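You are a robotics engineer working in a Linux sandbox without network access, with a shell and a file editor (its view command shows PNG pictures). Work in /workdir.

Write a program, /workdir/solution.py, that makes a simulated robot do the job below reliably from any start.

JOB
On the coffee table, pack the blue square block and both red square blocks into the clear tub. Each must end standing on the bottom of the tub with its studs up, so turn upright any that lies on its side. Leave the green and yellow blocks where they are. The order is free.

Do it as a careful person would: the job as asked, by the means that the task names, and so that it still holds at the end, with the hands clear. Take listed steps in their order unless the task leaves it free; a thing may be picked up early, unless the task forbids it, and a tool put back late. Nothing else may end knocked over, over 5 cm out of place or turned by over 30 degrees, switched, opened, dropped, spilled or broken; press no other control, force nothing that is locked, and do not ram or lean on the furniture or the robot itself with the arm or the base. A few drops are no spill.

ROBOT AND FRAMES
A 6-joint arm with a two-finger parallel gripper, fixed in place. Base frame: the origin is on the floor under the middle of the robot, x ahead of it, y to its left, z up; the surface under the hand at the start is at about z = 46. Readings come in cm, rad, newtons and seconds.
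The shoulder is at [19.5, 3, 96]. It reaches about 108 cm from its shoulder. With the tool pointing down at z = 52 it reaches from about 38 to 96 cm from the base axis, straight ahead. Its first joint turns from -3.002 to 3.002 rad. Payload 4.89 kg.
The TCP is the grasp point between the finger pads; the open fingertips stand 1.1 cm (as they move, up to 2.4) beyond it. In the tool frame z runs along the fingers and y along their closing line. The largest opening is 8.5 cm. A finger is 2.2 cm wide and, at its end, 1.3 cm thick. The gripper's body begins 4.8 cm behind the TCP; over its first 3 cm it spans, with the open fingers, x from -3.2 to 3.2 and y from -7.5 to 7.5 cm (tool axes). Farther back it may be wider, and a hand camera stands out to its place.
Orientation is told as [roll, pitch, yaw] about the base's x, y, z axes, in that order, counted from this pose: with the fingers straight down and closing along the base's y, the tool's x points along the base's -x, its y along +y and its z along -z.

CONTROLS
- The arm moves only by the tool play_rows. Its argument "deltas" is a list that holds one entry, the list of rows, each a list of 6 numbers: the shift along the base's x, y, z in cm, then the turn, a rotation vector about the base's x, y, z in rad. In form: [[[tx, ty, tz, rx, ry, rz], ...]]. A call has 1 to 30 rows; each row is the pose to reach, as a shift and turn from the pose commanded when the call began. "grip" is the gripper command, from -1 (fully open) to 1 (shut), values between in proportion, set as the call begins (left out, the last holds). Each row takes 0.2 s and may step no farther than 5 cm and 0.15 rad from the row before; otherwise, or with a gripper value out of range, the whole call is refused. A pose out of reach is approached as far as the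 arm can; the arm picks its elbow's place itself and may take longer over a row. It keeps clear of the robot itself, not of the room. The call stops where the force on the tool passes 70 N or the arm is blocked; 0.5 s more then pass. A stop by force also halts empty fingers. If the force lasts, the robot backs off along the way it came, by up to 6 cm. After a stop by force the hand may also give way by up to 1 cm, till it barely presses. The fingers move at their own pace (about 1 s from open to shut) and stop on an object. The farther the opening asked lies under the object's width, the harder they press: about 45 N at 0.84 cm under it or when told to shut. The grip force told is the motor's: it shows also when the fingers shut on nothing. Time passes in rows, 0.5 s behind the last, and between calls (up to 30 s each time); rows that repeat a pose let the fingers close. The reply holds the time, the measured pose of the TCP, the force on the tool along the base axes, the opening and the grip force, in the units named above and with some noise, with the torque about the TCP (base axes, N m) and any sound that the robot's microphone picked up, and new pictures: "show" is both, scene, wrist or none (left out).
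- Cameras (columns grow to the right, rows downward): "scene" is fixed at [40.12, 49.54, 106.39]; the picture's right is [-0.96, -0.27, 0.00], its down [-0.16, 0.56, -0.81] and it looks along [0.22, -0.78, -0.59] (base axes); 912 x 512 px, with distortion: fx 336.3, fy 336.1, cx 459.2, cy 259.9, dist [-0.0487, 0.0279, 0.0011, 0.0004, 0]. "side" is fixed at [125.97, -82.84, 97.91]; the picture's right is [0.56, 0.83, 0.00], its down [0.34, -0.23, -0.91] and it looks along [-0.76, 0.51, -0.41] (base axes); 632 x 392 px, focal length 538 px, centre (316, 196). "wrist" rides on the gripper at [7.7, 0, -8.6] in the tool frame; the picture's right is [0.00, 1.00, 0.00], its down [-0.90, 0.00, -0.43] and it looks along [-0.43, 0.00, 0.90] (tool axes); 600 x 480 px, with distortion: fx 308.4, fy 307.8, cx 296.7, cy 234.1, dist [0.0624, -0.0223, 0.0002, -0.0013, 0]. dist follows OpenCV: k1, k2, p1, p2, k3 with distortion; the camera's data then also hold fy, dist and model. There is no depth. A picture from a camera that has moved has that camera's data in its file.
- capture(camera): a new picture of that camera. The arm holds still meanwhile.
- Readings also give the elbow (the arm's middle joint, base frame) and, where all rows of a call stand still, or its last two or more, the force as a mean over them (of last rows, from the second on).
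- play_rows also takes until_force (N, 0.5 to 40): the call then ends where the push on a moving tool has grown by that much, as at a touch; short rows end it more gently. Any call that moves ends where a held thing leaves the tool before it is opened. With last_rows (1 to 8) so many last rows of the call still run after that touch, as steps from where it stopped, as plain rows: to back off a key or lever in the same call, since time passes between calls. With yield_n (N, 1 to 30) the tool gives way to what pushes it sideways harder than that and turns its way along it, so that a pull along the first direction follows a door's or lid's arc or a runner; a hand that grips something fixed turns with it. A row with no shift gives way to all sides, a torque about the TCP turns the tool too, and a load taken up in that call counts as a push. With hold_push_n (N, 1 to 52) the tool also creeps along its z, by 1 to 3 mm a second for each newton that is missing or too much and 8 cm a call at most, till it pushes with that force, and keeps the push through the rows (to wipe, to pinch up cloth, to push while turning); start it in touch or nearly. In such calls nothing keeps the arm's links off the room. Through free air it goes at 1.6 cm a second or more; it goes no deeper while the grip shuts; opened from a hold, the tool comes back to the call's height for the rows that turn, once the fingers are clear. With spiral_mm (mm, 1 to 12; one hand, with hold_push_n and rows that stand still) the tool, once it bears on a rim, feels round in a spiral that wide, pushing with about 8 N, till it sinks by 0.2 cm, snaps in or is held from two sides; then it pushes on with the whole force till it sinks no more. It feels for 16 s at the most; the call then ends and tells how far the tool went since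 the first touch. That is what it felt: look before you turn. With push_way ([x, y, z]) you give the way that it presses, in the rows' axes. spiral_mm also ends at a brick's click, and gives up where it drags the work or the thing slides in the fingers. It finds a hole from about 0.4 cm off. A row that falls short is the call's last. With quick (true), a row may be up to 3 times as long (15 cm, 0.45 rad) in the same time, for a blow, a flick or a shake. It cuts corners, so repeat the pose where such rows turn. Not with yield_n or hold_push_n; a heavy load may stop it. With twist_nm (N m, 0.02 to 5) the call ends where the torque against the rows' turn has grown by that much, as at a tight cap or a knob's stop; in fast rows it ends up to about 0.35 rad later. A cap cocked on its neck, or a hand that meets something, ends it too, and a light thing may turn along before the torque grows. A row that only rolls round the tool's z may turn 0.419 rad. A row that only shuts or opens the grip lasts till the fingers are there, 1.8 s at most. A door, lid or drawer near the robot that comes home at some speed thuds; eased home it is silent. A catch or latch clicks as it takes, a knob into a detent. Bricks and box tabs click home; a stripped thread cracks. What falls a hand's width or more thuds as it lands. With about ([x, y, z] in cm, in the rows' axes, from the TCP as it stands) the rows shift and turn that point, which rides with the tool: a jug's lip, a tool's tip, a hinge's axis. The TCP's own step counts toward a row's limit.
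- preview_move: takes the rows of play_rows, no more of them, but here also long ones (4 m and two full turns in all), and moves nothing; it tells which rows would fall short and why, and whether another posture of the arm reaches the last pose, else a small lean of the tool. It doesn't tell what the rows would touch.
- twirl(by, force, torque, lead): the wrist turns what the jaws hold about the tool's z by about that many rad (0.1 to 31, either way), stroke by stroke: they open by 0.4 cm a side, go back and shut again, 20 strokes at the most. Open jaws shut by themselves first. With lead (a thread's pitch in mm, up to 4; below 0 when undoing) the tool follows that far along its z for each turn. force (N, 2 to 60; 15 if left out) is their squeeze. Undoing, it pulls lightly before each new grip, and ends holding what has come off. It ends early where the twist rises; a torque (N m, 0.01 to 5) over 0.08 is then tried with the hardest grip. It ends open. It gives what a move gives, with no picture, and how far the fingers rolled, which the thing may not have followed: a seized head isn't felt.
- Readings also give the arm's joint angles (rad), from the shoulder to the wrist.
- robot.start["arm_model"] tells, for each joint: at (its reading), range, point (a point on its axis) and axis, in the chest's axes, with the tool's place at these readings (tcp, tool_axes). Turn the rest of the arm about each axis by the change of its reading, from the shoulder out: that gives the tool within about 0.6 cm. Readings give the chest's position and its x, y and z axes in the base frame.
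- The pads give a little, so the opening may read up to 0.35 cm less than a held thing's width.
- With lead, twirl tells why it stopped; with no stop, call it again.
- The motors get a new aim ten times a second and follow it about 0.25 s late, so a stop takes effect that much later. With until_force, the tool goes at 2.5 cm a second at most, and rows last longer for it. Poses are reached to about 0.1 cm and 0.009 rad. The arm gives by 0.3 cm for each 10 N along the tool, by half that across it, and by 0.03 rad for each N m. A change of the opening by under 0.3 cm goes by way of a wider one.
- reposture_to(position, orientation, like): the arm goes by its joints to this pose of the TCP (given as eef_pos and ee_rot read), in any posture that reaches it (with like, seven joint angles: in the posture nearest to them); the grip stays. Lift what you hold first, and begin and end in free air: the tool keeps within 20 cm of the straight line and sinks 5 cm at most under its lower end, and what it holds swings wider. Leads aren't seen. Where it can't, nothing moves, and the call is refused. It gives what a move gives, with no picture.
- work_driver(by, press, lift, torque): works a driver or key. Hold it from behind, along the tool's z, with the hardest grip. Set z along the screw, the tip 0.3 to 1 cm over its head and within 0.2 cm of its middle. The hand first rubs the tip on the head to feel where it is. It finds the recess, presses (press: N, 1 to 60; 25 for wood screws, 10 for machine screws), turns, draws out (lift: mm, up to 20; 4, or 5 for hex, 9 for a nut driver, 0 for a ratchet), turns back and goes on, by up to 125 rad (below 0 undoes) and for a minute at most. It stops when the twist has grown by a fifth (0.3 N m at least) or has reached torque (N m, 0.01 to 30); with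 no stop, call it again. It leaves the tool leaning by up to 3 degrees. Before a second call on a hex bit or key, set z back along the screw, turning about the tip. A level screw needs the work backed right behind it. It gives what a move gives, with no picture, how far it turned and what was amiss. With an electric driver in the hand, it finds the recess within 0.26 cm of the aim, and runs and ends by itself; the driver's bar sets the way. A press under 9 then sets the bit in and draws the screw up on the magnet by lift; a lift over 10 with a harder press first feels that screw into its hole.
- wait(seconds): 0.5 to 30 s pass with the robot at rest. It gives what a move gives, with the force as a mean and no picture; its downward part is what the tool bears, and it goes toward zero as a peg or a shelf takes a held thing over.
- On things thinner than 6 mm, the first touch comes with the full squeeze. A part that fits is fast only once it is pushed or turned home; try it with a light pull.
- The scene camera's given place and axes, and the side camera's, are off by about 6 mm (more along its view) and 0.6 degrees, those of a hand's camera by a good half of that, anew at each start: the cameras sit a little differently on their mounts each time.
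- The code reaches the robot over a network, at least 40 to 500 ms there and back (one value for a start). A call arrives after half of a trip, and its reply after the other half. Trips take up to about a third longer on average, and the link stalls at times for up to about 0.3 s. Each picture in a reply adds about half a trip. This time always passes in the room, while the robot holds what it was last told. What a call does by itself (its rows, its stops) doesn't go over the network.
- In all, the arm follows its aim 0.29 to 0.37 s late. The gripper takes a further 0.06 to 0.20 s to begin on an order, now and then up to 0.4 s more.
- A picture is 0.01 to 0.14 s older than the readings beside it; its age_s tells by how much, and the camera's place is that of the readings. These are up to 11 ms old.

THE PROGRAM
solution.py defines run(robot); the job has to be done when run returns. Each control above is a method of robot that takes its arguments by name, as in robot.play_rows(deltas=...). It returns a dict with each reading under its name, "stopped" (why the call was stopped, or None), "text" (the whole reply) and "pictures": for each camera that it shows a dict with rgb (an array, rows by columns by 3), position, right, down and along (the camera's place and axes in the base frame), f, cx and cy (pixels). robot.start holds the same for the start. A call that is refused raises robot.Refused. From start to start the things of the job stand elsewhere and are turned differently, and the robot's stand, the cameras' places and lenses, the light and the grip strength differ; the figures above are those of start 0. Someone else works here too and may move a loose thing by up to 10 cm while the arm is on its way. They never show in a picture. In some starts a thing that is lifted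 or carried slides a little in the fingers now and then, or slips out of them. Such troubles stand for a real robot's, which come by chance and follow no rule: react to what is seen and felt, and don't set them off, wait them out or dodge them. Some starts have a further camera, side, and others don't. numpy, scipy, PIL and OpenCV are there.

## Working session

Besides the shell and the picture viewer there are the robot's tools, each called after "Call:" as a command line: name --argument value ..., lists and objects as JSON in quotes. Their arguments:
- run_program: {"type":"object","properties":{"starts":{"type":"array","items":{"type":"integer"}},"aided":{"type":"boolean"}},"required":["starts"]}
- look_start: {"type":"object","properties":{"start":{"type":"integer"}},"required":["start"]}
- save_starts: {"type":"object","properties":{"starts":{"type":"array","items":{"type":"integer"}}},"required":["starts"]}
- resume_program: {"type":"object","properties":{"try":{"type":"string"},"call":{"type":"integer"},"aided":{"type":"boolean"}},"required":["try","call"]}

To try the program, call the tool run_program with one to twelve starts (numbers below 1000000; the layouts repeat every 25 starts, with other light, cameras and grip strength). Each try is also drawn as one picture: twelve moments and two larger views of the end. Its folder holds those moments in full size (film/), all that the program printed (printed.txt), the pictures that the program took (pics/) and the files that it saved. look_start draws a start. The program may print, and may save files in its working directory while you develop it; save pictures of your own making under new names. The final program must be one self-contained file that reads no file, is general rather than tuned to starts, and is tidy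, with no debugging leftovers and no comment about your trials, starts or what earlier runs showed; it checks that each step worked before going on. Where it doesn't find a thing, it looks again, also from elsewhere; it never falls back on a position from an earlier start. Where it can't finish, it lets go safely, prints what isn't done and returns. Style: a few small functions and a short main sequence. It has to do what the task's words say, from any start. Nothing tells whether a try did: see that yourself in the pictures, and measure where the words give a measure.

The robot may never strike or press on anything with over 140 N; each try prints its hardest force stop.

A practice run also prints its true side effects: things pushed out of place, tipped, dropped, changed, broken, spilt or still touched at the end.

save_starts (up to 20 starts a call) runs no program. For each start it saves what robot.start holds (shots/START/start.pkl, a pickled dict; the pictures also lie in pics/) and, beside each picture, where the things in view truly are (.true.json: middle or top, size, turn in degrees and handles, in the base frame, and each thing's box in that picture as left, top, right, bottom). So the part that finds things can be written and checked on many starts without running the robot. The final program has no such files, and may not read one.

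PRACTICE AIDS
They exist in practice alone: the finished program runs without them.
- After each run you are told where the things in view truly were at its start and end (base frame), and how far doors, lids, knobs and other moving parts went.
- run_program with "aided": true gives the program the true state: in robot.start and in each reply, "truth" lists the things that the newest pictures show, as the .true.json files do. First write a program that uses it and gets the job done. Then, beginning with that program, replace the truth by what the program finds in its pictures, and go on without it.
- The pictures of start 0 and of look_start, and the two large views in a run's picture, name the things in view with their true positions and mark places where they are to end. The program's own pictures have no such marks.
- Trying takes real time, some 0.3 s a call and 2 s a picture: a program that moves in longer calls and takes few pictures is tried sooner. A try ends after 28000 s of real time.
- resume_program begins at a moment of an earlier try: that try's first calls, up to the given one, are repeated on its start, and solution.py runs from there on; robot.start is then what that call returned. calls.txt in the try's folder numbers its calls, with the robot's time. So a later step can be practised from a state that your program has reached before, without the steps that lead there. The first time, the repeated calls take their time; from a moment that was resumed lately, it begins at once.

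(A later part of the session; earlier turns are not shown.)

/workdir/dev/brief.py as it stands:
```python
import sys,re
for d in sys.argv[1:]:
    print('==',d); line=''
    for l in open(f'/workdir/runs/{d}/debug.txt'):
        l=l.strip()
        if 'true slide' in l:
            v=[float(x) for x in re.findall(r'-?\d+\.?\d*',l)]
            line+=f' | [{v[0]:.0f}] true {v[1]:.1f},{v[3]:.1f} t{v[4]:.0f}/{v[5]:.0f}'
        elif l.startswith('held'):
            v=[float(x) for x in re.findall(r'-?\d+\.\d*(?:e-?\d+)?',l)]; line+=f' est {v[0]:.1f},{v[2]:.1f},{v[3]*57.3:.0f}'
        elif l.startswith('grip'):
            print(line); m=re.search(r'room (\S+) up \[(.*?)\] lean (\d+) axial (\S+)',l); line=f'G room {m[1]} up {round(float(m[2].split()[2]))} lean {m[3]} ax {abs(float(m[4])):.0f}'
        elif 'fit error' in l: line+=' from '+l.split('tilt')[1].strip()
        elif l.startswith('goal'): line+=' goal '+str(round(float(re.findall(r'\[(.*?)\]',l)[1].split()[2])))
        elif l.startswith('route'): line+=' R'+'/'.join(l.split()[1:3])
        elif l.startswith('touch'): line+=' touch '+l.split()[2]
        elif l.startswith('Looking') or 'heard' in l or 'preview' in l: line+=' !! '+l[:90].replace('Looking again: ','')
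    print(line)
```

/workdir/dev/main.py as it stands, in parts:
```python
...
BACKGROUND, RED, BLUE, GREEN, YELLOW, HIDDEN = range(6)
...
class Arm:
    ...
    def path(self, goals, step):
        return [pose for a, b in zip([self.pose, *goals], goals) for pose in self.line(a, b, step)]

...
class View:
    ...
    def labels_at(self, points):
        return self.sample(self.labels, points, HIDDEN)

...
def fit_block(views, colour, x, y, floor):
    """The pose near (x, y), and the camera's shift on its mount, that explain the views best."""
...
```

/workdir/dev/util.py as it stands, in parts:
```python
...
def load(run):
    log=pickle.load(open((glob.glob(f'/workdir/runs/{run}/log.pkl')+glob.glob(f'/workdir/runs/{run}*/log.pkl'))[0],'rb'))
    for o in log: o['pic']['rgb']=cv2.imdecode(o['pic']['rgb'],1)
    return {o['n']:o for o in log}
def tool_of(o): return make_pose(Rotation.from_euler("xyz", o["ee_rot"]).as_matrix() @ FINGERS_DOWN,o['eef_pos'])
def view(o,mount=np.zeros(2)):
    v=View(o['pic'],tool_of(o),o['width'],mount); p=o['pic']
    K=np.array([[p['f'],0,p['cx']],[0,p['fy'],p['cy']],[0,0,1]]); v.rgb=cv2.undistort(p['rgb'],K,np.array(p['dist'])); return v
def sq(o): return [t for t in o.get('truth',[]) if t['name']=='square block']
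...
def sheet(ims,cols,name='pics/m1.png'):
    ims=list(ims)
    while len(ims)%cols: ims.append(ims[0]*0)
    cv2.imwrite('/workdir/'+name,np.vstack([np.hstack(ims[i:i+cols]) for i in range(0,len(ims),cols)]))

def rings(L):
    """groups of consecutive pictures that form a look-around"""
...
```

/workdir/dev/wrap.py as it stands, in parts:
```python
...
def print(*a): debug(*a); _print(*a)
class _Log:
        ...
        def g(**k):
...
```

Call:
run_program --starts '[21,46,71,96,121,146,83,3,10]' --aided true

```text
start 21: the program ran to its end; ended at 327 s after 124 calls; force stops 0; side effects: none; picture: runs/016_start21/film.png
truly, at the start (base frame, cm): square block middle [31.7, 86.0, 49.3], turned -152.0 degrees; tub top [-1.5, 52.5, 46.4], turned -134.0 degrees; square block middle [43.9, 67.0, 49.3], turned 159.0 degrees; square block middle [5.4, 92.9, 48.9], turned 15.0 degrees; table tub middle [-1.5, 52.5, 53.1], turned -134.0 degrees; one-stud block middle [16.3, 72.1, 47.6], turned -160.0 degrees; two-stud block middle [22.1, 72.1, 48.9], turned -154.0 degrees; one-stud block middle [29.8, 69.3, 52.9], turned 177.0 degrees; two-stud block middle [28.2, 69.4, 48.9], turned 177.0 degrees; square block middle [21.3, 87.0, 48.9], turned -149.0 degrees
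truly, at the end (base frame, cm): square block middle [9.5, 42.1, 49.3], turned -134.0 degrees; tub top [-1.5, 52.5, 46.4], turned -134.0 degrees; square block middle [-7.8, 46.2, 49.3], turned 136.0 degrees; square block middle [-12.2, 63.0, 49.3], turned 46.0 degrees; table tub middle [-1.5, 52.5, 53.1], turned -134.0 degrees
truly, parts that move: grey notebook cover turns from 0 (shut) to 178 (open) degrees: -0 at the start, -0 to -0 on the way, -0 at the end
All three blocks stand in the tub, studs up.
real 411 cpu 36

start 46: the program ran to its end; ended at 446 s after 192 calls; force stops 0; side effects: none; picture: runs/016_start46/film.png
truly, at the start (base frame, cm): square block middle [31.7, 86.0, 49.3], turned -152.0 degrees; tub top [-1.5, 52.5, 46.4], turned -134.0 degrees; square block middle [43.9, 67.0, 49.3], turned 159.0 degrees; square block middle [5.4, 92.9, 48.9], turned 14.0 degrees; table tub middle [-1.5, 52.5, 53.1], turned -134.0 degrees
truly, at the end (base frame, cm): square block middle [-13.3, 50.8, 49.3], turned 136.0 degrees; tub top [-1.5, 52.5, 46.4], turned -134.0 degrees; square block middle [4.4, 58.6, 49.3], turned -111.0 degrees; square block middle [9.1, 41.8, 49.3], turned -134.0 degrees; one-stud block middle [29.8, 69.3, 52.9], turned 177.0 degrees; two-stud block middle [22.1, 72.0, 48.9], turned -154.0 degrees; table tub middle [-1.5, 52.5, 53.1], turned -134.0 degrees; one-stud block middle [16.3, 72.1, 47.6], turned -160.0 degrees; two-stud block middle [28.2, 69.4, 48.9], turned 177.0 degrees; square block middle [21.4, 87.0, 48.9], turned -149.0 degrees
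truly, parts that move: grey notebook cover turns from 0 (shut) to 178 (open) degrees: -0 at the start, -0 to -0 on the way, -0 at the end
All three blocks stand in the tub, studs up.
real 578 cpu 51

start 71: the program ran to its end; ended at 378 s after 142 calls; force stops 0; side effects: none; picture: runs/016_start71/film.png
truly, at the start (base frame, cm): square block middle [31.7, 86.0, 49.3], turned -152.0 degrees; tub top [-1.5, 52.5, 46.4], turned -134.0 degrees; square block middle [43.9, 67.0, 49.3], turned 159.0 degrees; square block middle [5.4, 92.9, 48.9], turned 14.0 degrees; table tub middle [-1.5, 52.5, 53.1], turned -134.0 degrees
truly, at the end (base frame, cm): square block middle [9.2, 42.4, 49.3], turned -134.0 degrees; tub top [-1.5, 52.5, 46.4], turned -134.0 degrees; square block middle [4.8, 59.2, 49.3], turned -112.0 degrees; square block middle [-8.3, 45.9, 49.3], turned 137.0 degrees; one-stud block middle [29.8, 69.3, 52.9], turned 177.0 degrees; two-stud block middle [22.1, 72.0, 48.9], turned -154.0 degrees; one-stud block middle [16.3, 72.1, 47.6], turned -160.0 degrees; table tub middle [-1.5, 52.5, 53.1], turned -134.0 degrees; two-stud block middle [28.2, 69.4, 48.9], turned 177.0 degrees; square block middle [21.4, 87.0, 48.9], turned -149.0 degrees
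truly, parts that move: grey notebook cover turns from 0 (shut) to 178 (open) degrees: -0 at the start, -0 to -0 on the way, -0 at the end
All three blocks stand in the tub, studs up.
real 468 cpu 48

start 96: the program ran to its end; ended at 525 s after 200 calls; force stops 0; side effects: none; picture: runs/016_start96/film.png
truly, at the start (base frame, cm): square block middle [31.7, 86.0, 49.3], turned -152.0 degrees; tub top [-1.5, 52.5, 46.4], turned -134.0 degrees; square block middle [43.9, 67.0, 49.3], turned 159.0 degrees; square block middle [5.4, 92.9, 48.9], turned 15.0 degrees; square block middle [47.2, 42.8, 48.9], turned -141.0 degrees; one-stud block middle [29.8, 69.3, 52.9], turned 177.0 degrees; two-stud block middle [28.2, 69.4, 48.9], turned 177.0 degrees; two-stud block middle [22.1, 72.1, 48.9], turned -154.0 degrees; one-stud block middle [16.3, 72.1, 47.6], turned -160.0 degrees; grey notebook cover middle [65.3, 39.1, 46.9], turned to -0.0 degrees (shut 0.0, open 178.0); notebook middle [65.3, 39.1, 46.4], turned -166.0 degrees; table tub middle [-1.5, 52.5, 53.1], turned -134.0 degrees; eraser middle [66.8, 32.6, 47.7], turned -173.0 degrees
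truly, at the end (base frame, cm): square block middle [-18.2, 56.3, 49.3], turned 68.0 degrees; tub top [-1.5, 52.5, 46.4], turned -134.0 degrees; square block middle [-7.4, 45.9, 49.3], turned 136.0 degrees; square block middle [9.8, 41.7, 49.3], turned -134.0 degrees; table tub middle [-1.5, 52.5, 53.1], turned -134.0 degrees
truly, parts that move: grey notebook cover turns from 0 (shut) to 178 (open) degrees: -0 at the start, -0 to -0 on the way, -0 at the end
Looking again: the block is no longer where it was
All three blocks stand in the tub, studs up.
real 605 cpu 64

start 121: the program ran to its end; ended at 435 s after 151 calls; force stops 0; side effects: none; picture: runs/016_start121/film.png
truly, at the start (base frame, cm): square block middle [31.7, 86.0, 49.3], turned -152.0 degrees; tub top [-1.5, 52.5, 46.4], turned -134.0 degrees; square block middle [43.9, 67.0, 49.3], turned 159.0 degrees; square block middle [5.4, 92.9, 48.9], turned 15.0 degrees; square block middle [47.2, 42.8, 48.9], turned -141.0 degrees; one-stud block middle [29.8, 69.3, 52.9], turned 177.0 degrees; two-stud block middle [28.2, 69.4, 48.9], turned 177.0 degrees; table tub middle [-1.5, 52.5, 53.1], turned -134.0 degrees; two-stud block middle [22.1, 72.1, 48.9], turned -154.0 degrees; one-stud block middle [16.3, 72.1, 47.6], turned -160.0 degrees; white magazine cover middle [39.8, 8.0, 46.4], turned to -0.0 degrees (shut 0.0, open 178.0); magazine middle [39.8, 8.0, 46.2], turned -168.0 degrees
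truly, at the end (base frame, cm): square block middle [-6.8, 58.5, 49.3], turned -89.0 degrees; tub top [-1.5, 52.5, 46.4], turned -134.0 degrees; square block middle [-1.7, 41.2, 49.3], turned -133.0 degrees; square block middle [9.4, 42.9, 49.3], turned -133.0 degrees; one-stud block middle [29.8, 69.3, 52.9], turned 177.0 degrees; two-stud block middle [22.1, 72.1, 48.9], turned -154.0 degrees; one-stud block middle [16.3, 72.1, 47.6], turned -160.0 degrees; table tub middle [-1.5, 52.5, 53.1], turned -134.0 degrees; two-stud block middle [28.2, 69.4, 48.9], turned 177.0 degrees; square block middle [21.3, 87.0, 48.9], turned -149.0 degrees
truly, parts that move: white magazine cover turns from 0 (shut) to 178 (open) degrees: -0 at the start, -0 to -0 on the way, -0 at the end; grey notebook cover turns from 0 (shut) to 178 (open) degrees: -0 at the start, -0 to -0 on the way, -0 at the end
All three blocks stand in the tub, studs up.
real 504 cpu 44

start 146: the program ran to its end; ended at 419 s after 165 calls; force stops 0; side effects: none; picture: runs/016_start146/film.png
truly, at the start (base frame, cm): square block middle [31.7, 86.0, 49.3], turned -152.0 degrees; tub top [-1.5, 52.5, 46.4], turned -134.0 degrees; square block middle [43.9, 67.0, 49.3], turned 159.0 degrees; square block middle [5.4, 92.9, 48.9], turned 14.0 degrees; table tub middle [-1.5, 52.5, 53.1], turned -134.0 degrees; one-stud block middle [29.8, 69.3, 52.9], turned 177.0 degrees; two-stud block middle [28.2, 69.4, 48.9], turned 177.0 degrees; two-stud block middle [22.1, 72.0, 48.9], turned -154.0 degrees; one-stud block middle [16.3, 72.1, 47.6], turned -160.0 degrees; square block middle [47.2, 42.8, 48.9], turned -141.0 degrees
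truly, at the end (base frame, cm): square block middle [-6.8, 58.2, 49.3], turned -89.0 degrees; tub top [-1.5, 52.5, 46.4], turned -134.0 degrees; square block middle [10.3, 54.4, 49.3], turned -133.0 degrees; square block middle [9.4, 42.7, 49.3], turned -134.0 degrees; one-stud block middle [29.8, 69.3, 52.9], turned 177.0 degrees; two-stud block middle [22.1, 72.0, 48.9], turned -154.0 degrees; one-stud block middle [16.3, 72.1, 47.6], turned -160.0 degrees; table tub middle [-1.5, 52.5, 53.1], turned -134.0 degrees; two-stud block middle [28.2, 69.4, 48.9], turned 177.0 degrees; square block middle [21.4, 87.0, 48.9], turned -149.0 degrees
truly, parts that move: grey notebook cover turns from 0 (shut) to 178 (open) degrees: -0 at the start, -0 to -0 on the way, -0 at the end
All three blocks stand in the tub, studs up.
real 550 cpu 52

start 83: the program ran to its end; ended at 348 s after 127 calls; force stops 0; side effects: none; picture: runs/016_start83/film.png
truly, at the start (base frame, cm): square block middle [86.0, -31.7, 49.3], turned 118.0 degrees; tub top [56.6, 8.5, 46.4], turned -49.0 degrees; square block middle [67.0, -43.9, 49.3], turned 69.0 degrees; square block middle [93.8, -11.4, 48.9], turned 154.0 degrees; square block middle [42.8, -47.2, 48.9], turned 129.0 degrees; one-stud block middle [69.3, -29.8, 52.9], turned 87.0 degrees; grey notebook cover middle [39.1, -65.3, 46.9], turned to -0.0 degrees (shut 0.0, open 178.0); notebook middle [39.1, -65.3, 46.4], turned 104.0 degrees; two-stud block middle [69.4, -28.2, 48.9], turned 87.0 degrees; eraser middle [32.6, -66.8, 47.7], turned 97.0 degrees; two-stud block middle [72.0, -22.1, 48.9], turned 116.0 degrees; one-stud block middle [72.1, -16.3, 47.6], turned 110.0 degrees
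truly, at the end (base frame, cm): square block middle [45.6, -1.4, 49.3], turned 130.0 degrees; tub top [56.6, 8.5, 46.4], turned -49.0 degrees; square block middle [51.1, 15.2, 49.3], turned 41.0 degrees; square block middle [68.4, 18.0, 49.3], turned -139.0 degrees; table tub middle [56.6, 8.5, 53.1], turned -49.0 degrees
truly, parts that move: grey notebook cover turns from 0 (shut) to 178 (open) degrees: -0 at the start, -0 to -0 on the way, -0 at the end
Looking again: the block is no longer where it was
All three blocks stand in the tub, studs up.
real 413 cpu 35

start 3: the program ran to its end; ended at 356 s after 134 calls; force stops 0; side effects: none; picture: runs/016_start3/film.png
truly, at the start (base frame, cm): square block middle [74.1, -13.0, 49.3], turned -152.0 degrees; tub top [42.6, -47.7, 46.4], turned -138.0 degrees; square block middle [86.4, -32.0, 49.3], turned 159.0 degrees; square block middle [52.8, 1.8, 48.9], turned -179.0 degrees; square block middle [63.8, -12.0, 48.9], turned -149.0 degrees
truly, at the end (base frame, cm): square block middle [25.5, -42.4, 49.3], turned 110.0 degrees; tub top [42.6, -47.7, 46.4], turned -138.0 degrees; square block middle [38.7, -29.8, 49.3], turned 20.0 degrees; square block middle [52.3, -58.4, 49.3], turned 133.0 degrees; table tub middle [42.6, -47.7, 53.1], turned -138.0 degrees
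truly, parts that move: white magazine cover turns from 0 (shut) to 178 (open) degrees: -0 at the start, -0 to -0 on the way, -0 at the end; grey notebook cover turns from 0 (shut) to 178 (open) degrees: -0 at the start, -0 to -0 on the way, -0 at the end
All three blocks stand in the tub, studs up.
real 436 cpu 39

start 10: the program ran to its end; ended at 418 s after 152 calls; force stops 0; side effects: none; picture: runs/016_start10/film.png
truly, at the start (base frame, cm): square block middle [74.1, -13.0, 49.3], turned -152.0 degrees; tub top [42.6, -47.7, 46.4], turned -138.0 degrees; square block middle [86.4, -32.0, 49.3], turned 159.0 degrees; square block middle [51.9, -2.1, 48.9], turned -52.0 degrees; table tub middle [42.6, -47.7, 53.1], turned -138.0 degrees
truly, at the end (base frame, cm): square block middle [25.4, -42.3, 49.3], turned 110.0 degrees; tub top [42.6, -47.7, 46.4], turned -138.0 degrees; square block middle [35.5, -53.6, 49.3], turned 132.0 degrees; square block middle [52.4, -58.6, 49.3], turned -47.0 degrees; table tub middle [42.6, -47.7, 53.1], turned -138.0 degrees
truly, parts that move: white magazine cover turns from 0 (shut) to 178 (open) degrees: -0 at the start, -0 to -0 on the way, -0 at the end; grey notebook cover turns from 0 (shut) to 178 (open) degrees: -0 at the start, -0 to -0 on the way, -0 at the end
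Looking again: the block is no longer where it was
All three blocks stand in the tub, studs up.
real 473 cpu 45
```

```bash
cd /workdir; python3 dev/brief.py 016_start21 016_start46 016_start71 016_start96 016_start121 016_start146 016_start83 016_start3 016_start10; grep -h "survey" runs/016_*/debug.txt
```

```text
== 016_start21
 !! preview: would fall short: row 4, 5, 6, 7 (row 4: the arm would meet the robot's body; sho !! preview: would fall short: row 8, 9, 10, 11, 12 (row 8: the arm would meet the robot's bod !! preview: would fall short: row 6, 7, 8, 9, 10, 11, 12, 13, 14, 15, 16, 17, 18, 19, 20 (row !! preview: would fall short: row 3, 4, 5, 6, 7, 8, 9, 10, 11, 12, 13, 14, 15, 16 (row 3: the
G room 3.29 up 1 lean 15 ax 0 from 0 R4/0.15 | [16] true -0.4,1.1 t1/0 est -0.3,0.8,0 goal 1 | [18] true -0.5,1.3 t1/0 est -0.4,1.1,2 touch 0.22
G room 1.74 up 1 lean 45 ax 0 from 90 R12/0.6 | [35] true -0.2,0.4 t93/90 est -0.2,0.3,2 goal 1 | [37] true -0.2,0.4 t3/0 est -0.2,0.6,5 touch 0.35
G room 4.5 up 0 lean 0 ax 0 from 90 R4/0.3 | [53] true -0.1,0.0 t90/90 est 0.0,0.0,-1 goal 0 | [55] true -0.2,-0.0 t90/90 est -0.0,-0.0,-1 touch -0.03
G room 2.49 up 1 lean 45 ax 0 from 90 R4/0.6 | [71] true -0.0,0.2 t90/90 est 0.1,0.0,-3 goal 1 | [74] true 0.1,0.2 t1/0 est 0.0,0.1,-2 touch 0.2
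== 016_start46
 !! preview: would fall short: row 2, 3, 4, 5, 6, 7 (row 2: the arm would meet the robot's bod !! preview: would fall short: row 4, 5, 6, 7, 8, 9, 10, 11, 12, 13 (row 4: the arm would meet !! preview: would fall short: row 3, 4, 5, 6, 7, 8, 9, 10, 11, 12, 13, 14, 15, 16, 17, 18, 19 !! preview: would fall short: row 2, 3, 4, 5, 6, 7, 8, 9, 10, 11, 12, 13, 14, 15, 16 (row 2:  !! preview: would fall short: row 4, 5, 6, 7, 8, 9, 10, 11, 12, 13, 14, 15, 16, 17, 18, 19, 2 !! preview: would fall short: row 4, 5, 6, 7 (row 4: the arm would meet the robot's body; sho !! preview: would fall short: row 9, 10, 11 (row 9: the arm would meet the robot's body; shor !! preview: would fall short: row 9, 10, 11, 12, 13, 14, 15, 16, 17 (row 9: the arm would mee !! preview: would fall short: row 6, 7, 8, 9, 10, 11, 12, 13, 14, 15, 16, 17, 18, 19, 20, 21, !! preview: would fall short: row 3, 4, 5, 6, 7, 8, 9, 10, 11, 12, 13, 14, 15, 16 (row 3: the !! preview: would fall short: row 10, 11, 12, 13, 14, 15, 16, 17, 18, 19, 20, 21, 22, 23, 24,
G room 3.99 up 1 lean 15 ax 0 from 0 R4/0.15 | [20] true -0.1,-0.0 t0/0 est -0.0,-0.3,1 goal 1 | [26] true -0.1,-0.0 t0/0 est -0.1,-0.4,-1 touch 0.11 !! preview: would fall short: row 5, 6, 7 (row 5: the arm would meet the robot's body; short 
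G room 1.9 up 1 lean 45 ax 0 from 90 R8/0.15 | [54] true -0.0,-0.0 t90/90 est 0.0,-0.3,-1 goal 1 | [60] true 0.1,-0.0 t0/0 est 0.1,-0.3,-1 touch 0.03
G room 4.51 up 0 lean 0 ax 0 from 90 R4/0.3 | [77] true 0.1,0.0 t90/90 est -0.0,-0.1,-1 goal 0 | [83] true -0.0,-0.0 t90/90 est 0.1,-0.2,-1 touch 0.02
G room 4.28 up 1 lean 45 ax 0 from 90 R4/0.6 | [99] true 0.1,-0.1 t90/90 est 0.0,-0.4,-2 goal 1 | [105] true 0.1,0.0 t0/0 est 0.1,-0.2,-2 touch 0.09
== 016_start71
 !! preview: would fall short: row 6, 7 (row 6: the arm would meet the robot's body; short by 
G room 3.36 up 1 lean 15 ax 0 from 0 R4/0.15 | [17] true -0.1,-0.1 t0/1 est 0.1,-0.8,1 goal 1 | [19] true -0.1,-0.1 t1/0 est -0.4,-1.1,21 touch 3.95 | [22] true -0.1,-0.1 t1/0 est -0.4,-1.0,21 goal 1 | [24] true 0.2,0.9 t21/0 est 0.6,0.2,-21 touch 2.95 | [27] true 0.2,0.9 t21/0 est 0.0,-0.1,1 goal 1 | [29] true 0.2,0.9 t21/0 est 0.3,0.2,-24 touch 2.86 | [32] true 0.2,1.0 t21/0 est 0.2,0.1,-30 goal 1 | [34] true 0.0,0.9 t9/0 est 0.2,0.1,9 touch 1.31
G room 2.09 up 1 lean 45 ax 0 from 90 R12/0.15 | [52] true -0.1,-0.1 t90/90 est 0.1,-0.6,3 goal 1 | [54] true -0.2,-0.1 t0/0 est 0.1,-0.7,-1 touch -0.18
G room 4.6 up 0 lean 0 ax 0 from 90 R4/0.3 | [70] true -0.0,0.0 t90/90 est 0.1,-0.6,-1 goal 0 | [72] true -0.1,-0.0 t90/90 est 0.2,-0.6,-1 touch 0.01
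G room 3.48 up 1 lean 45 ax 0 from 90 R4/0.6 | [88] true -0.2,0.1 t90/90 est -0.1,-0.8,-7 goal 1 | [90] true -0.2,0.0 t1/0 est -0.1,-0.7,-2 touch -0.13
== 016_start96
 !! preview: would fall short: row 7 (row 7: the arm would meet the robot's body; short by 0.8
G room 2.98 up 1 lean 15 ax 0 from 0 R4/0.15 | [20] true 0.0,0.1 t0/0 est -0.0,-0.2,1 goal 1 | [26] true 0.1,0.0 t0/0 est 0.1,-0.0,0 touch 0.06
G room 1.94 up 1 lean 45 ax 0 from 90 !! the block is no longer where it was
G room 1.56 up 0 lean 15 ax 1 from 90 R12/0.45 | [55] true -0.1,0.0 t91/90 est -0.2,0.0,0 goal 0 | [61] true -0.1,0.1 t90/90 est -0.1,-0.1,1 touch 0.12
G room 4.28 up 1 lean 45 ax 0 from 90 R4/0.6 | [78] true -0.1,-0.0 t90/90 est -0.2,-0.1,-1 goal 1 | [80] true -0.0,-0.0 t1/0 est -0.2,0.1,-0 touch -0.07
G room 4.28 up 0 lean 0 ax 0 from 90 R4/0.3 | [97] true -0.2,-0.0 t90/90 est -0.2,0.1,-1 goal 0 | [99] true -0.2,0.1 t90/90 est -0.2,0.1,-0 touch 0.01
G room 2.37 up 1 lean 45 ax 0 from 90 R4/0.6 | [115] true -0.0,0.0 t90/90 est -0.2,-0.1,-1 goal 1 | [121] true 0.0,0.0 t0/0 est -0.2,-0.1,-2 touch 0.01
== 016_start121
 !! preview: would fall short: row 7 (row 7: the arm would meet the robot's body; short by 2.1
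G room 3.03 up 1 lean 15 ax 0 from 0 R4/0.15 | [20] true -0.1,-0.0 t0/0 est -0.1,0.3,0 goal 1 | [26] true -0.0,0.7 t3/0 est -0.1,1.1,-4 touch 0.88
G room 1.68 up 1 lean 45 ax 0 from 90 R8/0.3 | [42] true -0.0,-0.0 t90/90 est -0.1,0.5,-2 goal 1 | [44] true 0.0,0.0 t0/0 est -0.1,0.5,0 touch 0.0
G room 4.24 up 0 lean 0 ax 0 from 90 R4/0.3 | [60] true -0.0,0.6 t90/90 est -0.0,1.0,-1 goal 0 | [66] true 0.6,0.6 t90/90 est 0.8,1.0,-1 touch -0.45
G room 2.11 up 1 lean 45 ax 0 from 90 R8/0.6 | [82] true -0.3,0.2 t93/90 est -0.4,0.6,3 goal 1 | [88] true 0.6,2.2 t15/0 est 0.5,2.6,14 touch 1.01
== 016_start146
 !! preview: would fall short: row 6, 7 (row 6: the arm would meet the robot's body; short by 
G room 3.02 up 1 lean 15 ax 0 from 0 R4/0.15 | [19] true 0.1,0.0 t0/0 est 0.1,0.2,-0 goal 1 | [25] true 0.0,0.1 t0/0 est 0.2,0.3,-1 touch 0.07
G room 2.02 up 1 lean 45 ax 0 from 90 R8/0.3 | [41] true 0.1,0.0 t90/90 est 0.1,0.2,-3 goal 1 | [43] true 0.1,0.0 t0/0 est 0.1,0.3,-2 touch 0.03
G room 4.34 up 0 lean 0 ax 0 from 90 R4/0.3 | [59] true 0.0,0.1 t90/90 est 0.2,0.4,-1 goal 0 | [65] true 0.0,0.0 t90/90 est 0.2,0.4,-1 touch 0.08
G room 2.09 up 1 lean 45 ax 0 from 90 R8/0.6 | [81] true 0.0,0.1 t90/90 est 0.1,0.3,-3 goal 1 | [87] true 0.1,0.1 t0/0 est 1.7,-0.9,28 touch 1.88 | [90] true 0.1,0.1 t0/0 est 0.0,0.3,-5 goal 1 | [97] true 0.1,0.1 t0/0 est 0.1,0.5,-2 touch 0.13
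== 016_start83
 !! preview: would fall short: row 5, 6, 7, 8, 9 (row 5: the arm would meet the robot's body;  !! preview: would fall short: row 8, 9, 10, 11, 12 (row 8: the arm would meet the robot's bod
G room 2.31 up 1 lean 0 ax 0 from 0 !! the block is no longer where it was
G room 1.3 up 1 lean 30 ax 0 from 0 R4/0.3 | [33] true 0.1,-0.1 t0/0 est 0.3,-0.7,-1 goal 1 | [35] true 0.1,-0.1 t0/0 est 0.3,-0.7,-0 touch -0.04
G room 1.87 up 1 lean 45 ax 0 from 90 R12/0.6 | [51] true 0.1,-0.0 t90/90 est 0.2,-0.8,-3 goal 1 | [53] true 0.0,0.0 t0/0 est 0.3,-0.5,3 touch 0.03
G room 2.07 up 1 lean 45 ax 0 from 90 R4/0.15 | [71] true -0.1,-0.0 t90/90 est 0.0,-0.7,-3 goal 1 | [74] true -0.1,-0.0 t0/0 est 0.0,-1.0,-8 touch -0.08
== 016_start3

G room 5.1 up 1 lean 0 ax 0 from 0 R4/0.3 | [22] true 0.1,0.8 t0/0 est -0.1,0.5,8 goal 1 | [24] true 0.0,0.8 t0/0 est -0.1,0.5,7 touch 0.81
G room 1.66 up 1 lean 45 ax 0 from 90 R8/0.15 | [42] true -1.4,1.2 t127/90 est -1.5,1.0,36 goal 0 | [44] true -0.0,0.4 t95/90 est 0.0,0.2,3 touch 0.42
G room 2.46 up 1 lean 45 ax 0 from 90 R4/0.6 | [61] true -0.1,-0.0 t90/90 est -0.1,-0.1,-2 goal 1 | [63] true -0.0,0.0 t1/0 est -0.1,-0.1,-0 touch 0.0
G room 4.78 up 1 lean 30 ax 0 from 90 R4/0.3 | [79] true -0.0,0.1 t90/90 est 0.1,-0.0,-1 goal 1 | [81] true -0.6,0.9 t4/0 est -0.5,0.8,7 touch 1.17
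== 016_start10
 !! preview: would fall short: row 1, 2, 3, 4, 5, 6, 7, 8 (row 1: the arm would meet the robot !! preview: would fall short: row 1, 2, 3, 4, 5, 6, 7, 8, 9, 10, 11, 12 (row 1: the arm would !! preview: would fall short: row 5, 6, 7 (row 5: the arm would meet the robot's body; short 
G room 5.1 up 1 lean 0 ax 0 from 0 R4/0.3 | [18] true 0.0,0.0 t0/0 est 0.0,-0.0,2 goal 1 | [20] true -0.0,0.1 t0/0 est -0.0,0.0,2 touch 0.08
G room 1.68 up 1 lean 45 ax 0 from 90 R8/0.15 | [38] true -0.1,0.1 t90/90 est -0.2,-0.0,-1 goal 1 | [40] true -0.1,0.1 t0/0 est -0.1,0.2,1 touch -0.02
G room 4.86 up 1 lean 30 ax 0 from 90 !! the block is no longer where it was
G room 6.11 up 0 lean 15 ax 1 from 90 R4/0.3 | [70] true 0.2,0.2 t91/90 est 0.1,0.1,-1 goal 0 | [72] true 0.1,0.2 t91/90 est 0.1,0.1,-0 touch 0.17
G room 2.35 up 1 lean 45 ax 0 from 90 R4/0.6 | [89] true 0.0,0.2 t90/90 est -0.1,0.1,-3 goal 1 | [91] true 0.0,0.2 t0/0 est -0.1,0.1,-2 touch 0.13
   survey -68 6 of 9 misses 0
   survey 63 8 of 9 misses 0
   survey 77 8 of 9 misses 0
   survey 97 4 of 9 misses 0
   survey 22 9 of 9 misses 0
   survey 111 3 of 9 misses 1
   survey 105 4 of 13 misses 2
   survey 92 10 of 13 misses 0
   survey 116 6 of 9 misses 0
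   survey -46 7 of 9 misses 0
   survey 59 8 of 9 misses 0
```

```bash
cd /workdir; grep -n "preview\|survey\|tub" runs/016_start21/debug.txt runs/016_start46/debug.txt | cut -c1-230 | head -50; echo; sed -n 1,45p runs/016_start71/debug.txt | cut -c1-200
```

```text
runs/016_start21/debug.txt:1:      preview: would fall short: row 4, 5, 6, 7 (row 4: the arm would meet the robot's body; short by 3.5 cm and 0.0 rad; no clear posture reaches the last pose from
runs/016_start21/debug.txt:2:      preview: would fall short: row 8, 9, 10, 11, 12 (row 8: the arm would meet the robot's body; short by 1.6 cm and 0.017 rad; another posture of the arm reaches 
runs/016_start21/debug.txt:3:      preview: would fall short: row 6, 7, 8, 9, 10, 11, 12, 13, 14, 15, 16, 17, 18, 19, 20 (row 6: the arm would meet the robot's body; short by 2.1 cm and 0.035 ra
runs/016_start21/debug.txt:4:      preview: would fall short: row 3, 4, 5, 6, 7, 8, 9, 10, 11, 12, 13, 14, 15, 16 (row 3: the arm would meet the robot's body; short by 7.0 cm and 0.122 rad; anot
runs/016_start21/debug.txt:5:   tub [-1.47 52.64] 46.1 308 610 False
runs/016_start21/debug.txt:9:   survey 97 4 of 9 misses 0
runs/016_start21/debug.txt:18:   tub [-1.58 52.6 ] 46.1 91 186 87
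runs/016_start21/debug.txt:33:   tub [-1.93 52.53] 45.4 130 205 117
runs/016_start21/debug.txt:48:   tub [-1.46 52.29] 46.2 71 181 55
runs/016_start21/debug.txt:55:   tub [-1.52 52.38] 46.1 545 1157 511
runs/016_start21/debug.txt:66:   tub [-1.81 52.3 ] 45.9 113 201 85
runs/016_start21/debug.txt:73:   tub [-1.53 52.41] 45.9 753 1539 711
runs/016_start21/debug.txt:77:All three blocks stand in the tub, studs up.
runs/016_start46/debug.txt:1:      preview: would fall short: row 2, 3, 4, 5, 6, 7 (row 2: the arm would meet the robot's body; short by 1.2 cm and 0.0 rad; another posture of the arm reaches th
runs/016_start46/debug.txt:2:      preview: would fall short: row 4, 5, 6, 7, 8, 9, 10, 11, 12, 13 (row 4: the arm would meet the robot's body; short by 3.0 cm and 0.052 rad; no clear posture re
runs/016_start46/debug.txt:3:      preview: would fall short: row 3, 4, 5, 6, 7, 8, 9, 10, 11, 12, 13, 14, 15, 16, 17, 18, 19, 20 (row 3: the arm would meet the robot's body; short by 1.9 cm and
runs/016_start46/debug.txt:4:      preview: would fall short: row 2, 3, 4, 5, 6, 7, 8, 9, 10, 11, 12, 13, 14, 15, 16 (row 2: the arm would meet the robot's body; short by 7.2 cm and 0.122 rad; a
runs/016_start46/debug.txt:5:      preview: would fall short: row 4, 5, 6, 7, 8, 9, 10, 11, 12, 13, 14, 15, 16, 17, 18, 19, 20, 21, 22, 23, 24, 25, 26, 27 (row 4: the arm would meet the robot's 
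runs/016_start46/debug.txt:6:   tub [-1.71 52.09] 46.3 170 340 False
runs/016_start46/debug.txt:7:   survey 111 3 of 9 misses 1
runs/016_start46/debug.txt:8:      preview: would fall short: row 4, 5, 6, 7 (row 4: the arm would meet the robot's body; short by 0.8 cm and 0.0 rad; no clear posture reaches the last pose from
runs/016_start46/debug.txt:9:      preview: would fall short: row 9, 10, 11 (row 9: the arm would meet the robot's body; short by 1.2 cm and 0.017 rad; no clear posture reaches the last pose fro
runs/016_start46/debug.txt:10:      preview: would fall short: row 9, 10, 11, 12, 13, 14, 15, 16, 17 (row 9: the arm would meet the robot's body; short by 0.5 cm and 0.017 rad; another posture of
runs/016_start46/debug.txt:11:      preview: would fall short: row 6, 7, 8, 9, 10, 11, 12, 13, 14, 15, 16, 17, 18, 19, 20, 21, 22, 23 (row 6: the arm would meet the robot's body; short by 1.4 cm 
runs/016_start46/debug.txt:12:      preview: would fall short: row 3, 4, 5, 6, 7, 8, 9, 10, 11, 12, 13, 14, 15, 16 (row 3: the arm would meet the robot's body; short by 5.3 cm and 0.087 rad; anot
runs/016_start46/debug.txt:13:      preview: would fall short: row 10, 11, 12, 13, 14, 15, 16, 17, 18, 19, 20, 21, 22, 23, 24, 25, 26, 27, 28 (row 10: the arm would meet the robot's body; short b
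runs/016_start46/debug.txt:14:   tub [-1.82 52.19] 46.0 320 661 316
runs/016_start46/debug.txt:17:   survey 105 4 of 13 misses 2
runs/016_start46/debug.txt:26:   tub [-1.7 52.9] 46.2 78 168 28
runs/016_start46/debug.txt:27:   tub [-1.54 52.59] 45.7 563 1484 414
runs/016_start46/debug.txt:34:      preview: would fall short: row 5, 6, 7 (row 5: the arm would meet the robot's body; short by 3.5 cm and 0.017 rad; no clear posture reaches the last pose from 
runs/016_start46/debug.txt:35:   tub [-1.49 52.69] 45.9 651 1525 465
runs/016_start46/debug.txt:39:   survey 92 10 of 13 misses 0
runs/016_start46/debug.txt:48:   tub [-2.03 52.8 ] 45.4 107 200 63
runs/016_start46/debug.txt:49:   tub [-1.55 52.68] 45.7 505 1478 361
runs/016_start46/debug.txt:64:   tub [-1.34 52.39] 46.6 65 169 31
runs/016_start46/debug.txt:65:   tub [-1.49 52.64] 45.6 579 1483 424
runs/016_start46/debug.txt:72:   tub [-1.4  52.68] 46.0 515 1166 356
runs/016_start46/debug.txt:82:   tub [-1.2  52.56] 45.9 101 174 62
runs/016_start46/debug.txt:83:   tub [-1.55 52.71] 45.8 513 1490 360
runs/016_start46/debug.txt:90:   tub [-1.56 52.66] 45.6 686 1498 532
runs/016_start46/debug.txt:94:All three blocks stand in the tub, studs up.

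      preview: would fall short: row 6, 7 (row 6: the arm would meet the robot's body; short by 3.5 cm and 0.017 rad; no clear posture reaches the last pose from her
   tub [-1.6  52.79] 46.0 543 1259 False
   fit blue [31.4  86.79 49.3 ] [ 0.49 -0.87  0.  ] 0.952 [0.28 0.39] margin 2.2 free 1.5 [ 0.58  0.05 -0.02]
   fit red [ 5.16 93.7  48.9 ] [0. 0. 1.] 0.925 [-0.01  0.31] margin 0.5 free 1.9 [ 0.74 -0.1  -0.  ]
   fit red [44.   67.67 49.3 ] [-0.36 -0.93  0.  ] 0.958 [-0.    0.47] margin 3.6 free 0.9 [0.29 0.01 0.  ]
   survey 116 6 of 9 misses 0
   fit red [ 5.3  93.05 48.9 ] [0. 0. 1.] 0.992 [-0.01  0.08] margin 3.1 free 0.1 [0.15 0.   0.04]
   grip room 3.36 up [0. 0. 1.] lean 15 axial 0.0 cam 0.26
      [11] fit error [-0.1   0.15  0.  ] 0.6 tilt 0
   last look 0.975
   width 6.59 [0.3, -1.2, 0.2] 41.1
   route 4 0.15 [-2. 53. 46.]
      [17] true slide [-0.12  0.02 -0.1 ] tilt 0 expected 1
   held [ 0.14 -0.14 -0.83  0.02] 0.995 6.59
   tub [-1.6  53.19] 46.4 71 191 53
   goal [-12.4  63.2  49.3] [0. 0. 1.] 4.6
      [19] true slide [-0.14 -0.02 -0.07] tilt 1 expected 0
   held [-0.39 -0.09 -1.14  0.36] 0.995 6.59
   touch False 3.95 [0.7, 0.9, 0.2]
      [22] true slide [-0.11  0.07 -0.1 ] tilt 1 expected 0
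   held [-0.36 -0.06 -1.04  0.37] 0.996 6.59
   tub [-1.6  53.08] 47.3 52 163 44
   goal [ 9.2 42.4 49.3] [0. 0. 1.] 4.8
      [24] true slide [0.23 0.09 0.9 ] tilt 21 expected 0
   held [ 0.59 -0.01  0.16 -0.37] 0.994 6.59
   touch False 2.95 [0.0, 0.2, -0.2]
      [27] true slide [0.23 0.05 0.89] tilt 21 expected 0
   held [ 0.03 -0.02 -0.15  0.01] 0.995 6.59
   tub [-0.53 51.75] 44.4 51 173 40
   goal [ 4.7 59.3 49.3] [0. 0. 1.] 4.8
      [29] true slide [0.23 0.09 0.93] tilt 21 expected 0
   held [ 0.34  0.02  0.21 -0.42] 0.984 6.59
   touch False 2.86 [-0.1, 0.4, -0.1]
      [32] true slide [0.22 0.06 0.96] tilt 21 expected 0
   held [ 0.24  0.04  0.05 -0.53] 0.997 6.59
   tub [-1.79 53.2 ] 46.3 41 185 30
   goal [-7.9 46.3 49.3] [0. 0. 1.] 4.1
      [34] true slide [0.04 0.02 0.9 ] tilt 9 expected 0
   held [ 0.19 -0.02  0.11  0.16] 0.988 6.59
      [35] stopped: stopped in row 9: the force on the tool changed by as much a 6.59 [-8.12, 46.2, 49.94] [-0.4, -0.3, 0.3]
   touch True 1.31 [-0.4, -0.3, 0.3]
   placed 0.959
   fit blue [31.68 86.05 49.3 ] [ 0.49 -0.87  0.  ] 0.989 [ 0.03 -0.  ] margin 3.7 free 0.1 [ 0.08  0.01 -0.  ]
   grip room 2.09 up [0. 0. 1.] lean 45 axial 0.0 cam 0.71
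      [44] fit error [-0.02  0.05  0.  ] 1.3 tilt 90
```

```bash
cd /workdir/dev; cat > t19.py <<'EOF'
from util import *
ims=[]
for r,ns in (('016_start71',(17,19,24,27)),('016_start146',(81,87,90,97))):
    L=load(r)
    for n in ns:
        v=view(L[n]); im=v.rgb[...,::-1].copy()
        m=(v.labels==RED).astype('u1'); cv2.drawContours(im,cv2.findContours(m,cv2.RETR_LIST,cv2.CHAIN_APPROX_NONE)[0],-1,(255,255,0),1)
        m=(v.labels==HIDDEN).astype('u1'); cv2.drawContours(im,cv2.findContours(m,cv2.RETR_LIST,cv2.CHAIN_APPROX_NONE)[0],-1,(0,255,0),1)
        cv2.putText(im,f'{r} {n}',(105,120),0,.6,(0,255,255),2); ims.append(cv2.resize(im[100:,100:500],None,fx=1.2,fy=1.2))
sheet(ims,4)
EOF
python3 t19.py
```

```text
(no output)
```

View /workdir/pics/m1.png

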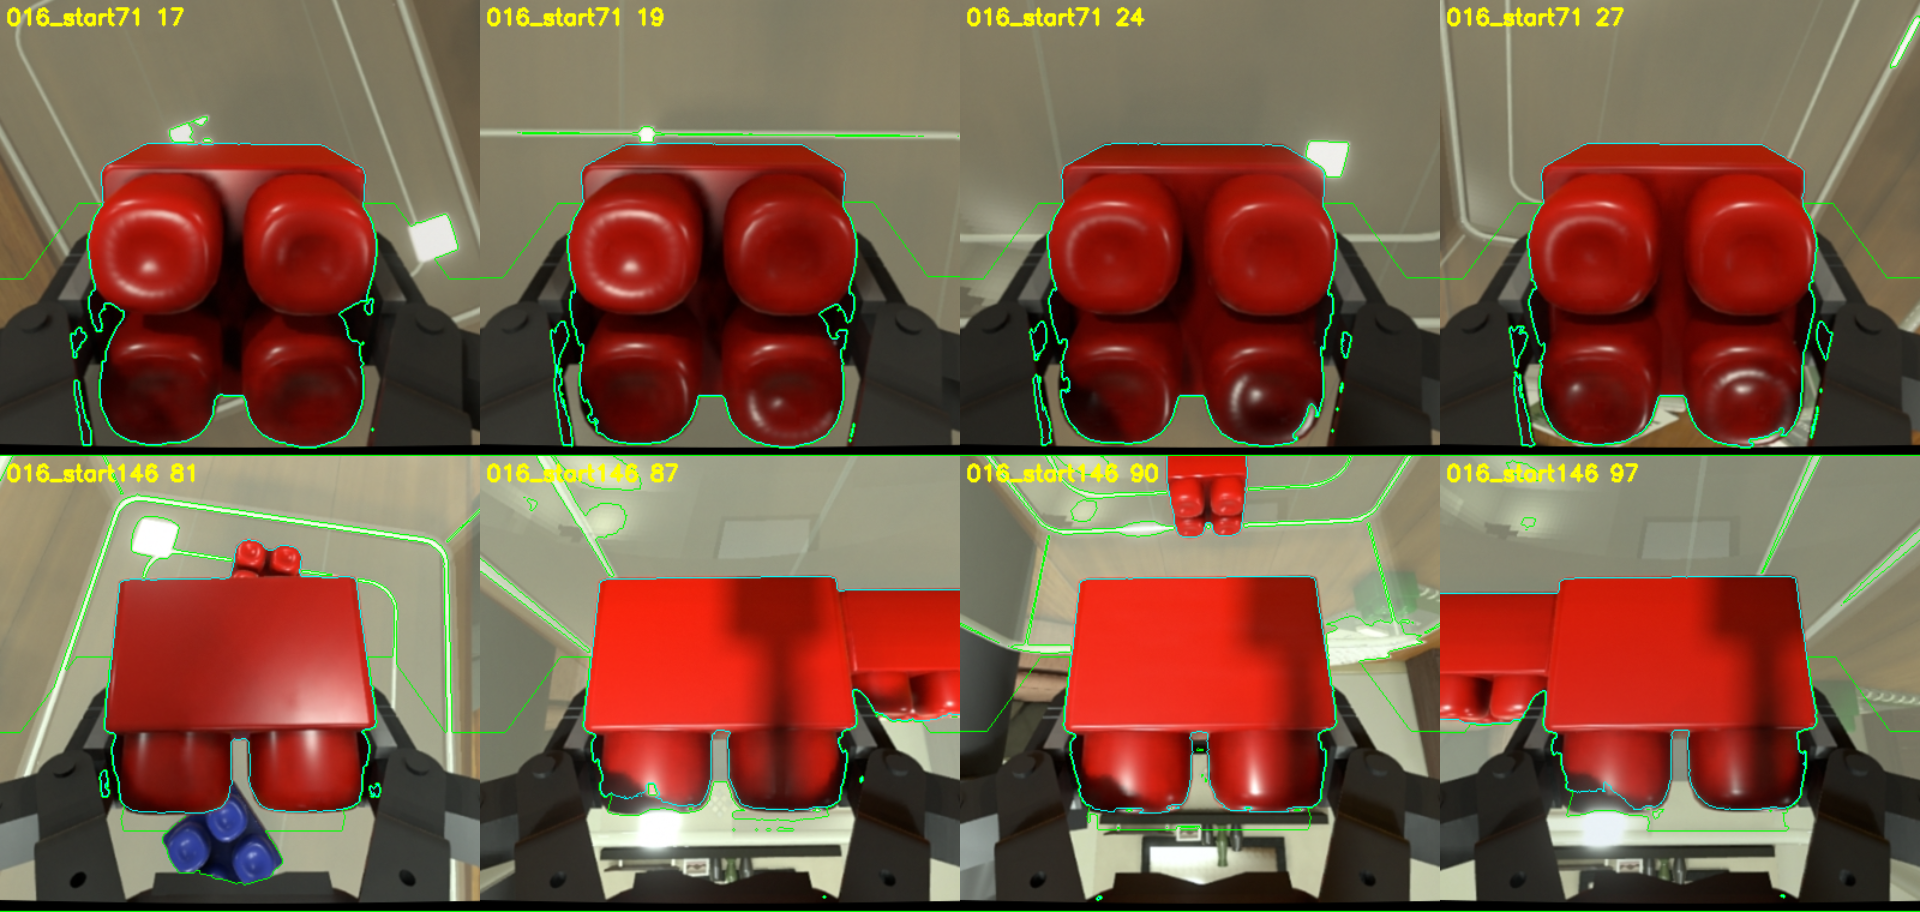

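```bash
cd /workdir/dev; grep -l held.pkl *.py; cat $(grep -l held.pkl *.py) | head -70; ls ../runs | tr '\n' ' '; python3 - <<'EOF'
import sys; sys.path.insert(0,'/workdir/dev')
from util import *
L=load('016_start71'); print(sq(L[19])[0])
EOF
```

```text
t7.py
t8.py
t9.py
# reconstruct nominal grips for in-hand pictures and cache them
from util import *
main.debug=lambda *a: None
out=[]
for r in (sys.argv[1:] or RUNS):
    L=load(r); ns=sorted(L); R=rings(L); ends={g[-1]:g for g in R}
    for i,n in enumerate(ns):
        o=L[n]
        if not(o['width']>8 and o['eef_pos'][2]<62 and i+1<len(ns) and 2<L[ns[i+1]]['width']<8): continue
        g=[g for g in R if g[-1]<n][-1]; V=[view(L[k]) for k in g]
        tool=tool_of(o); tool[2,3]-=8
        t=min(sq(o),key=lambda t:np.linalg.norm(t['centre']-tool[:3,3])); c=np.array(t['centre'])
        lab=[int(v.labels_at(c)) for v in V]; col=RED if lab.count(RED)>lab.count(BLUE) else BLUE
        b=fit_block(V,col,c[0],c[1],t['foot_top_z'][0]); grip=np.linalg.inv(b.pose)@tool
        for k in ns[i+1:]:
            if L[k]['width']>8: break
            out.append((r,k,col,grip,b.shift,L[k]))
pickle.dump(out,open('/workdir/dev/held.pkl','wb')); print(len(out))
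from util import *
H=pickle.load(open('held.pkl','rb')); ims=[]
hid=float(sys.argv[1])
for r,k,col,grip,shift,o in H:
    v=view(o,shift); tool=tool_of(o); held=np.linalg.inv(grip)
    if not sq(o): print(r,k,'none'); continue
    t=min(sq(o),key=lambda t:np.linalg.norm(t['centre']-tool[:3,3]))
    def slid(p): return tool@make_pose(turn(Y,p[3])@held[:3,:3],held[:3,3]+p[:3])
    score=agreement([v],col,tool[:3,3],hid); t0=time.time()
    fits=[refine(lambda p:score(slid(p)),(0,0,0,a),(.7,.2,.7,.15)) for a in np.radians([0,-30,30,-60,60,-90,90])]
    p,val=max(fits,key=lambda f:f[1]); p0,val0=fits[0]
    def err(p):
        P=slid(p); return np.linalg.norm(P[:3,3]-t['centre']).round(1), round(np.degrees(np.arccos(P[2,2]))-t['tilt'])
    print(r[-7:],k,col,'nom',*err(np.zeros(4)),'| loc',*err(p0),'| best',*err(p),'p',p[:3].round(1),round(np.degrees(p[3])),'gain',round(val0-score(slid(np.zeros(4))),1),round(val-val0,1),'m',match([v],col,slid(p)).round(2))
from util import *
H=pickle.load(open('held.pkl','rb')); ims=[]
last=[]; main.debug=lambda *a: last.append(a)
for r,k,col,grip,shift,o in H:
    if o['eef_pos'][2]<66: continue
    T=[t for t in o['truth'] if t['name']=='table tub']
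    if not T: continue
    t=T[0]; v=view(o,shift)
    c=t['centre']; 
    known=make_pose(turn(Z,np.radians(t['yaw'])),(c[0],c[1],0))
    k2=make_pose(turn(Z,np.radians(t['yaw']+90)),(c[0],c[1],0))
    find_tub([v],known); a=last[-1]; find_tub([v],k2); b=last[-1]
    print(r[-7:],k,'err',np.linalg.norm(a[1]-c[:2]).round(1),round((a[2]-t['yaw']+45)%90-45),'value',a[3],'seen',a[4],'known',max(a[5],b[5]),'ratio',round(a[3]/a[4],2))
002_start0 003_start0 004_start1 004_start11 004_start4 004_start5 004_start8 004_start9 005_start10 005_start12 005_start13 005_start14 005_start2 005_start3 005_start6 005_start7 009_start103 009_start109 009_start112 009_start27 009_start28 009_start33 009_start51 009_start54 009_start57 009_start58 009_start63 009_start84 010_start112 010_start26 010_start28 010_start29 010_start3 010_start38 010_start4 010_start51 010_start54 010_start55 010_start79 010_start8 011_start112 011_start28 011_start3 011_start51 011_start54 011_start8 012_start128 013_start15 013_start16 013_start17 013_start18 013_start19 013_start20 013_start21 013_start22 013_start23 013_start24 015_start21 016_start10 016_start121 016_start146 016_start21 016_start3 016_start46 016_start71 016_start83 016_start96 {'name': 'square block', 'centre': [31.7, 86.0, 49.3], 'size': [6.6, 6.6, 5.8], 'yaw': -152.0, 'tilt': 90, 'foot_top_z': [46.0, 52.6]}
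```

```bash
cd /workdir/dev; cat > t20.py <<'EOF'
# in-hand pictures with their nominal grips
from util import *
import os
from multiprocessing import Pool
main.debug=lambda *a: None
def one(r):
    out=[]; L=load(r); ns=sorted(L); R=rings(L); shifts=[]
    for i,n in enumerate(ns):
        o=L[n]
        if not(o['width']>8 and o['eef_pos'][2]<62 and i+1<len(ns) and 2<L[ns[i+1]]['width']<8): continue
        gs=[g for g in R if g[-1]<n]
        if not gs or n-gs[-1][-1]>6 or not sq(o): continue
        V=[view(L[k]) for k in gs[-1]]
        tool=tool_of(o); tool[2,3]-=8
        t=min(sq(o),key=lambda t:np.linalg.norm(t['centre']-tool[:3,3])); c=np.array(t['centre'])
        lab=[int(v.labels_at(c)) for v in V]; col=RED if lab.count(RED)>lab.count(BLUE) else BLUE
        b=fit_block(V,col,c[0],c[1],t['foot_top_z'][0]); grip=np.linalg.inv(b.pose)@tool
        for k in ns[i+1:]:
            if L[k]['width']>8 or L[k]['width']<2: break
            if sq(L[k]): out.append((r,k,n,col,grip,b.shift,L[k]))
    return out
runs=[d for d in sorted(os.listdir('../runs')) if d[:3] in ('009','010','011','016')]
H=sum(Pool(2).map(one,runs,1),[]); pickle.dump(H,open('held2.pkl','wb')); print(len(H))
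EOF
OMP_NUM_THREADS=1 timeout 570 python3 t20.py
```

```text
478
```

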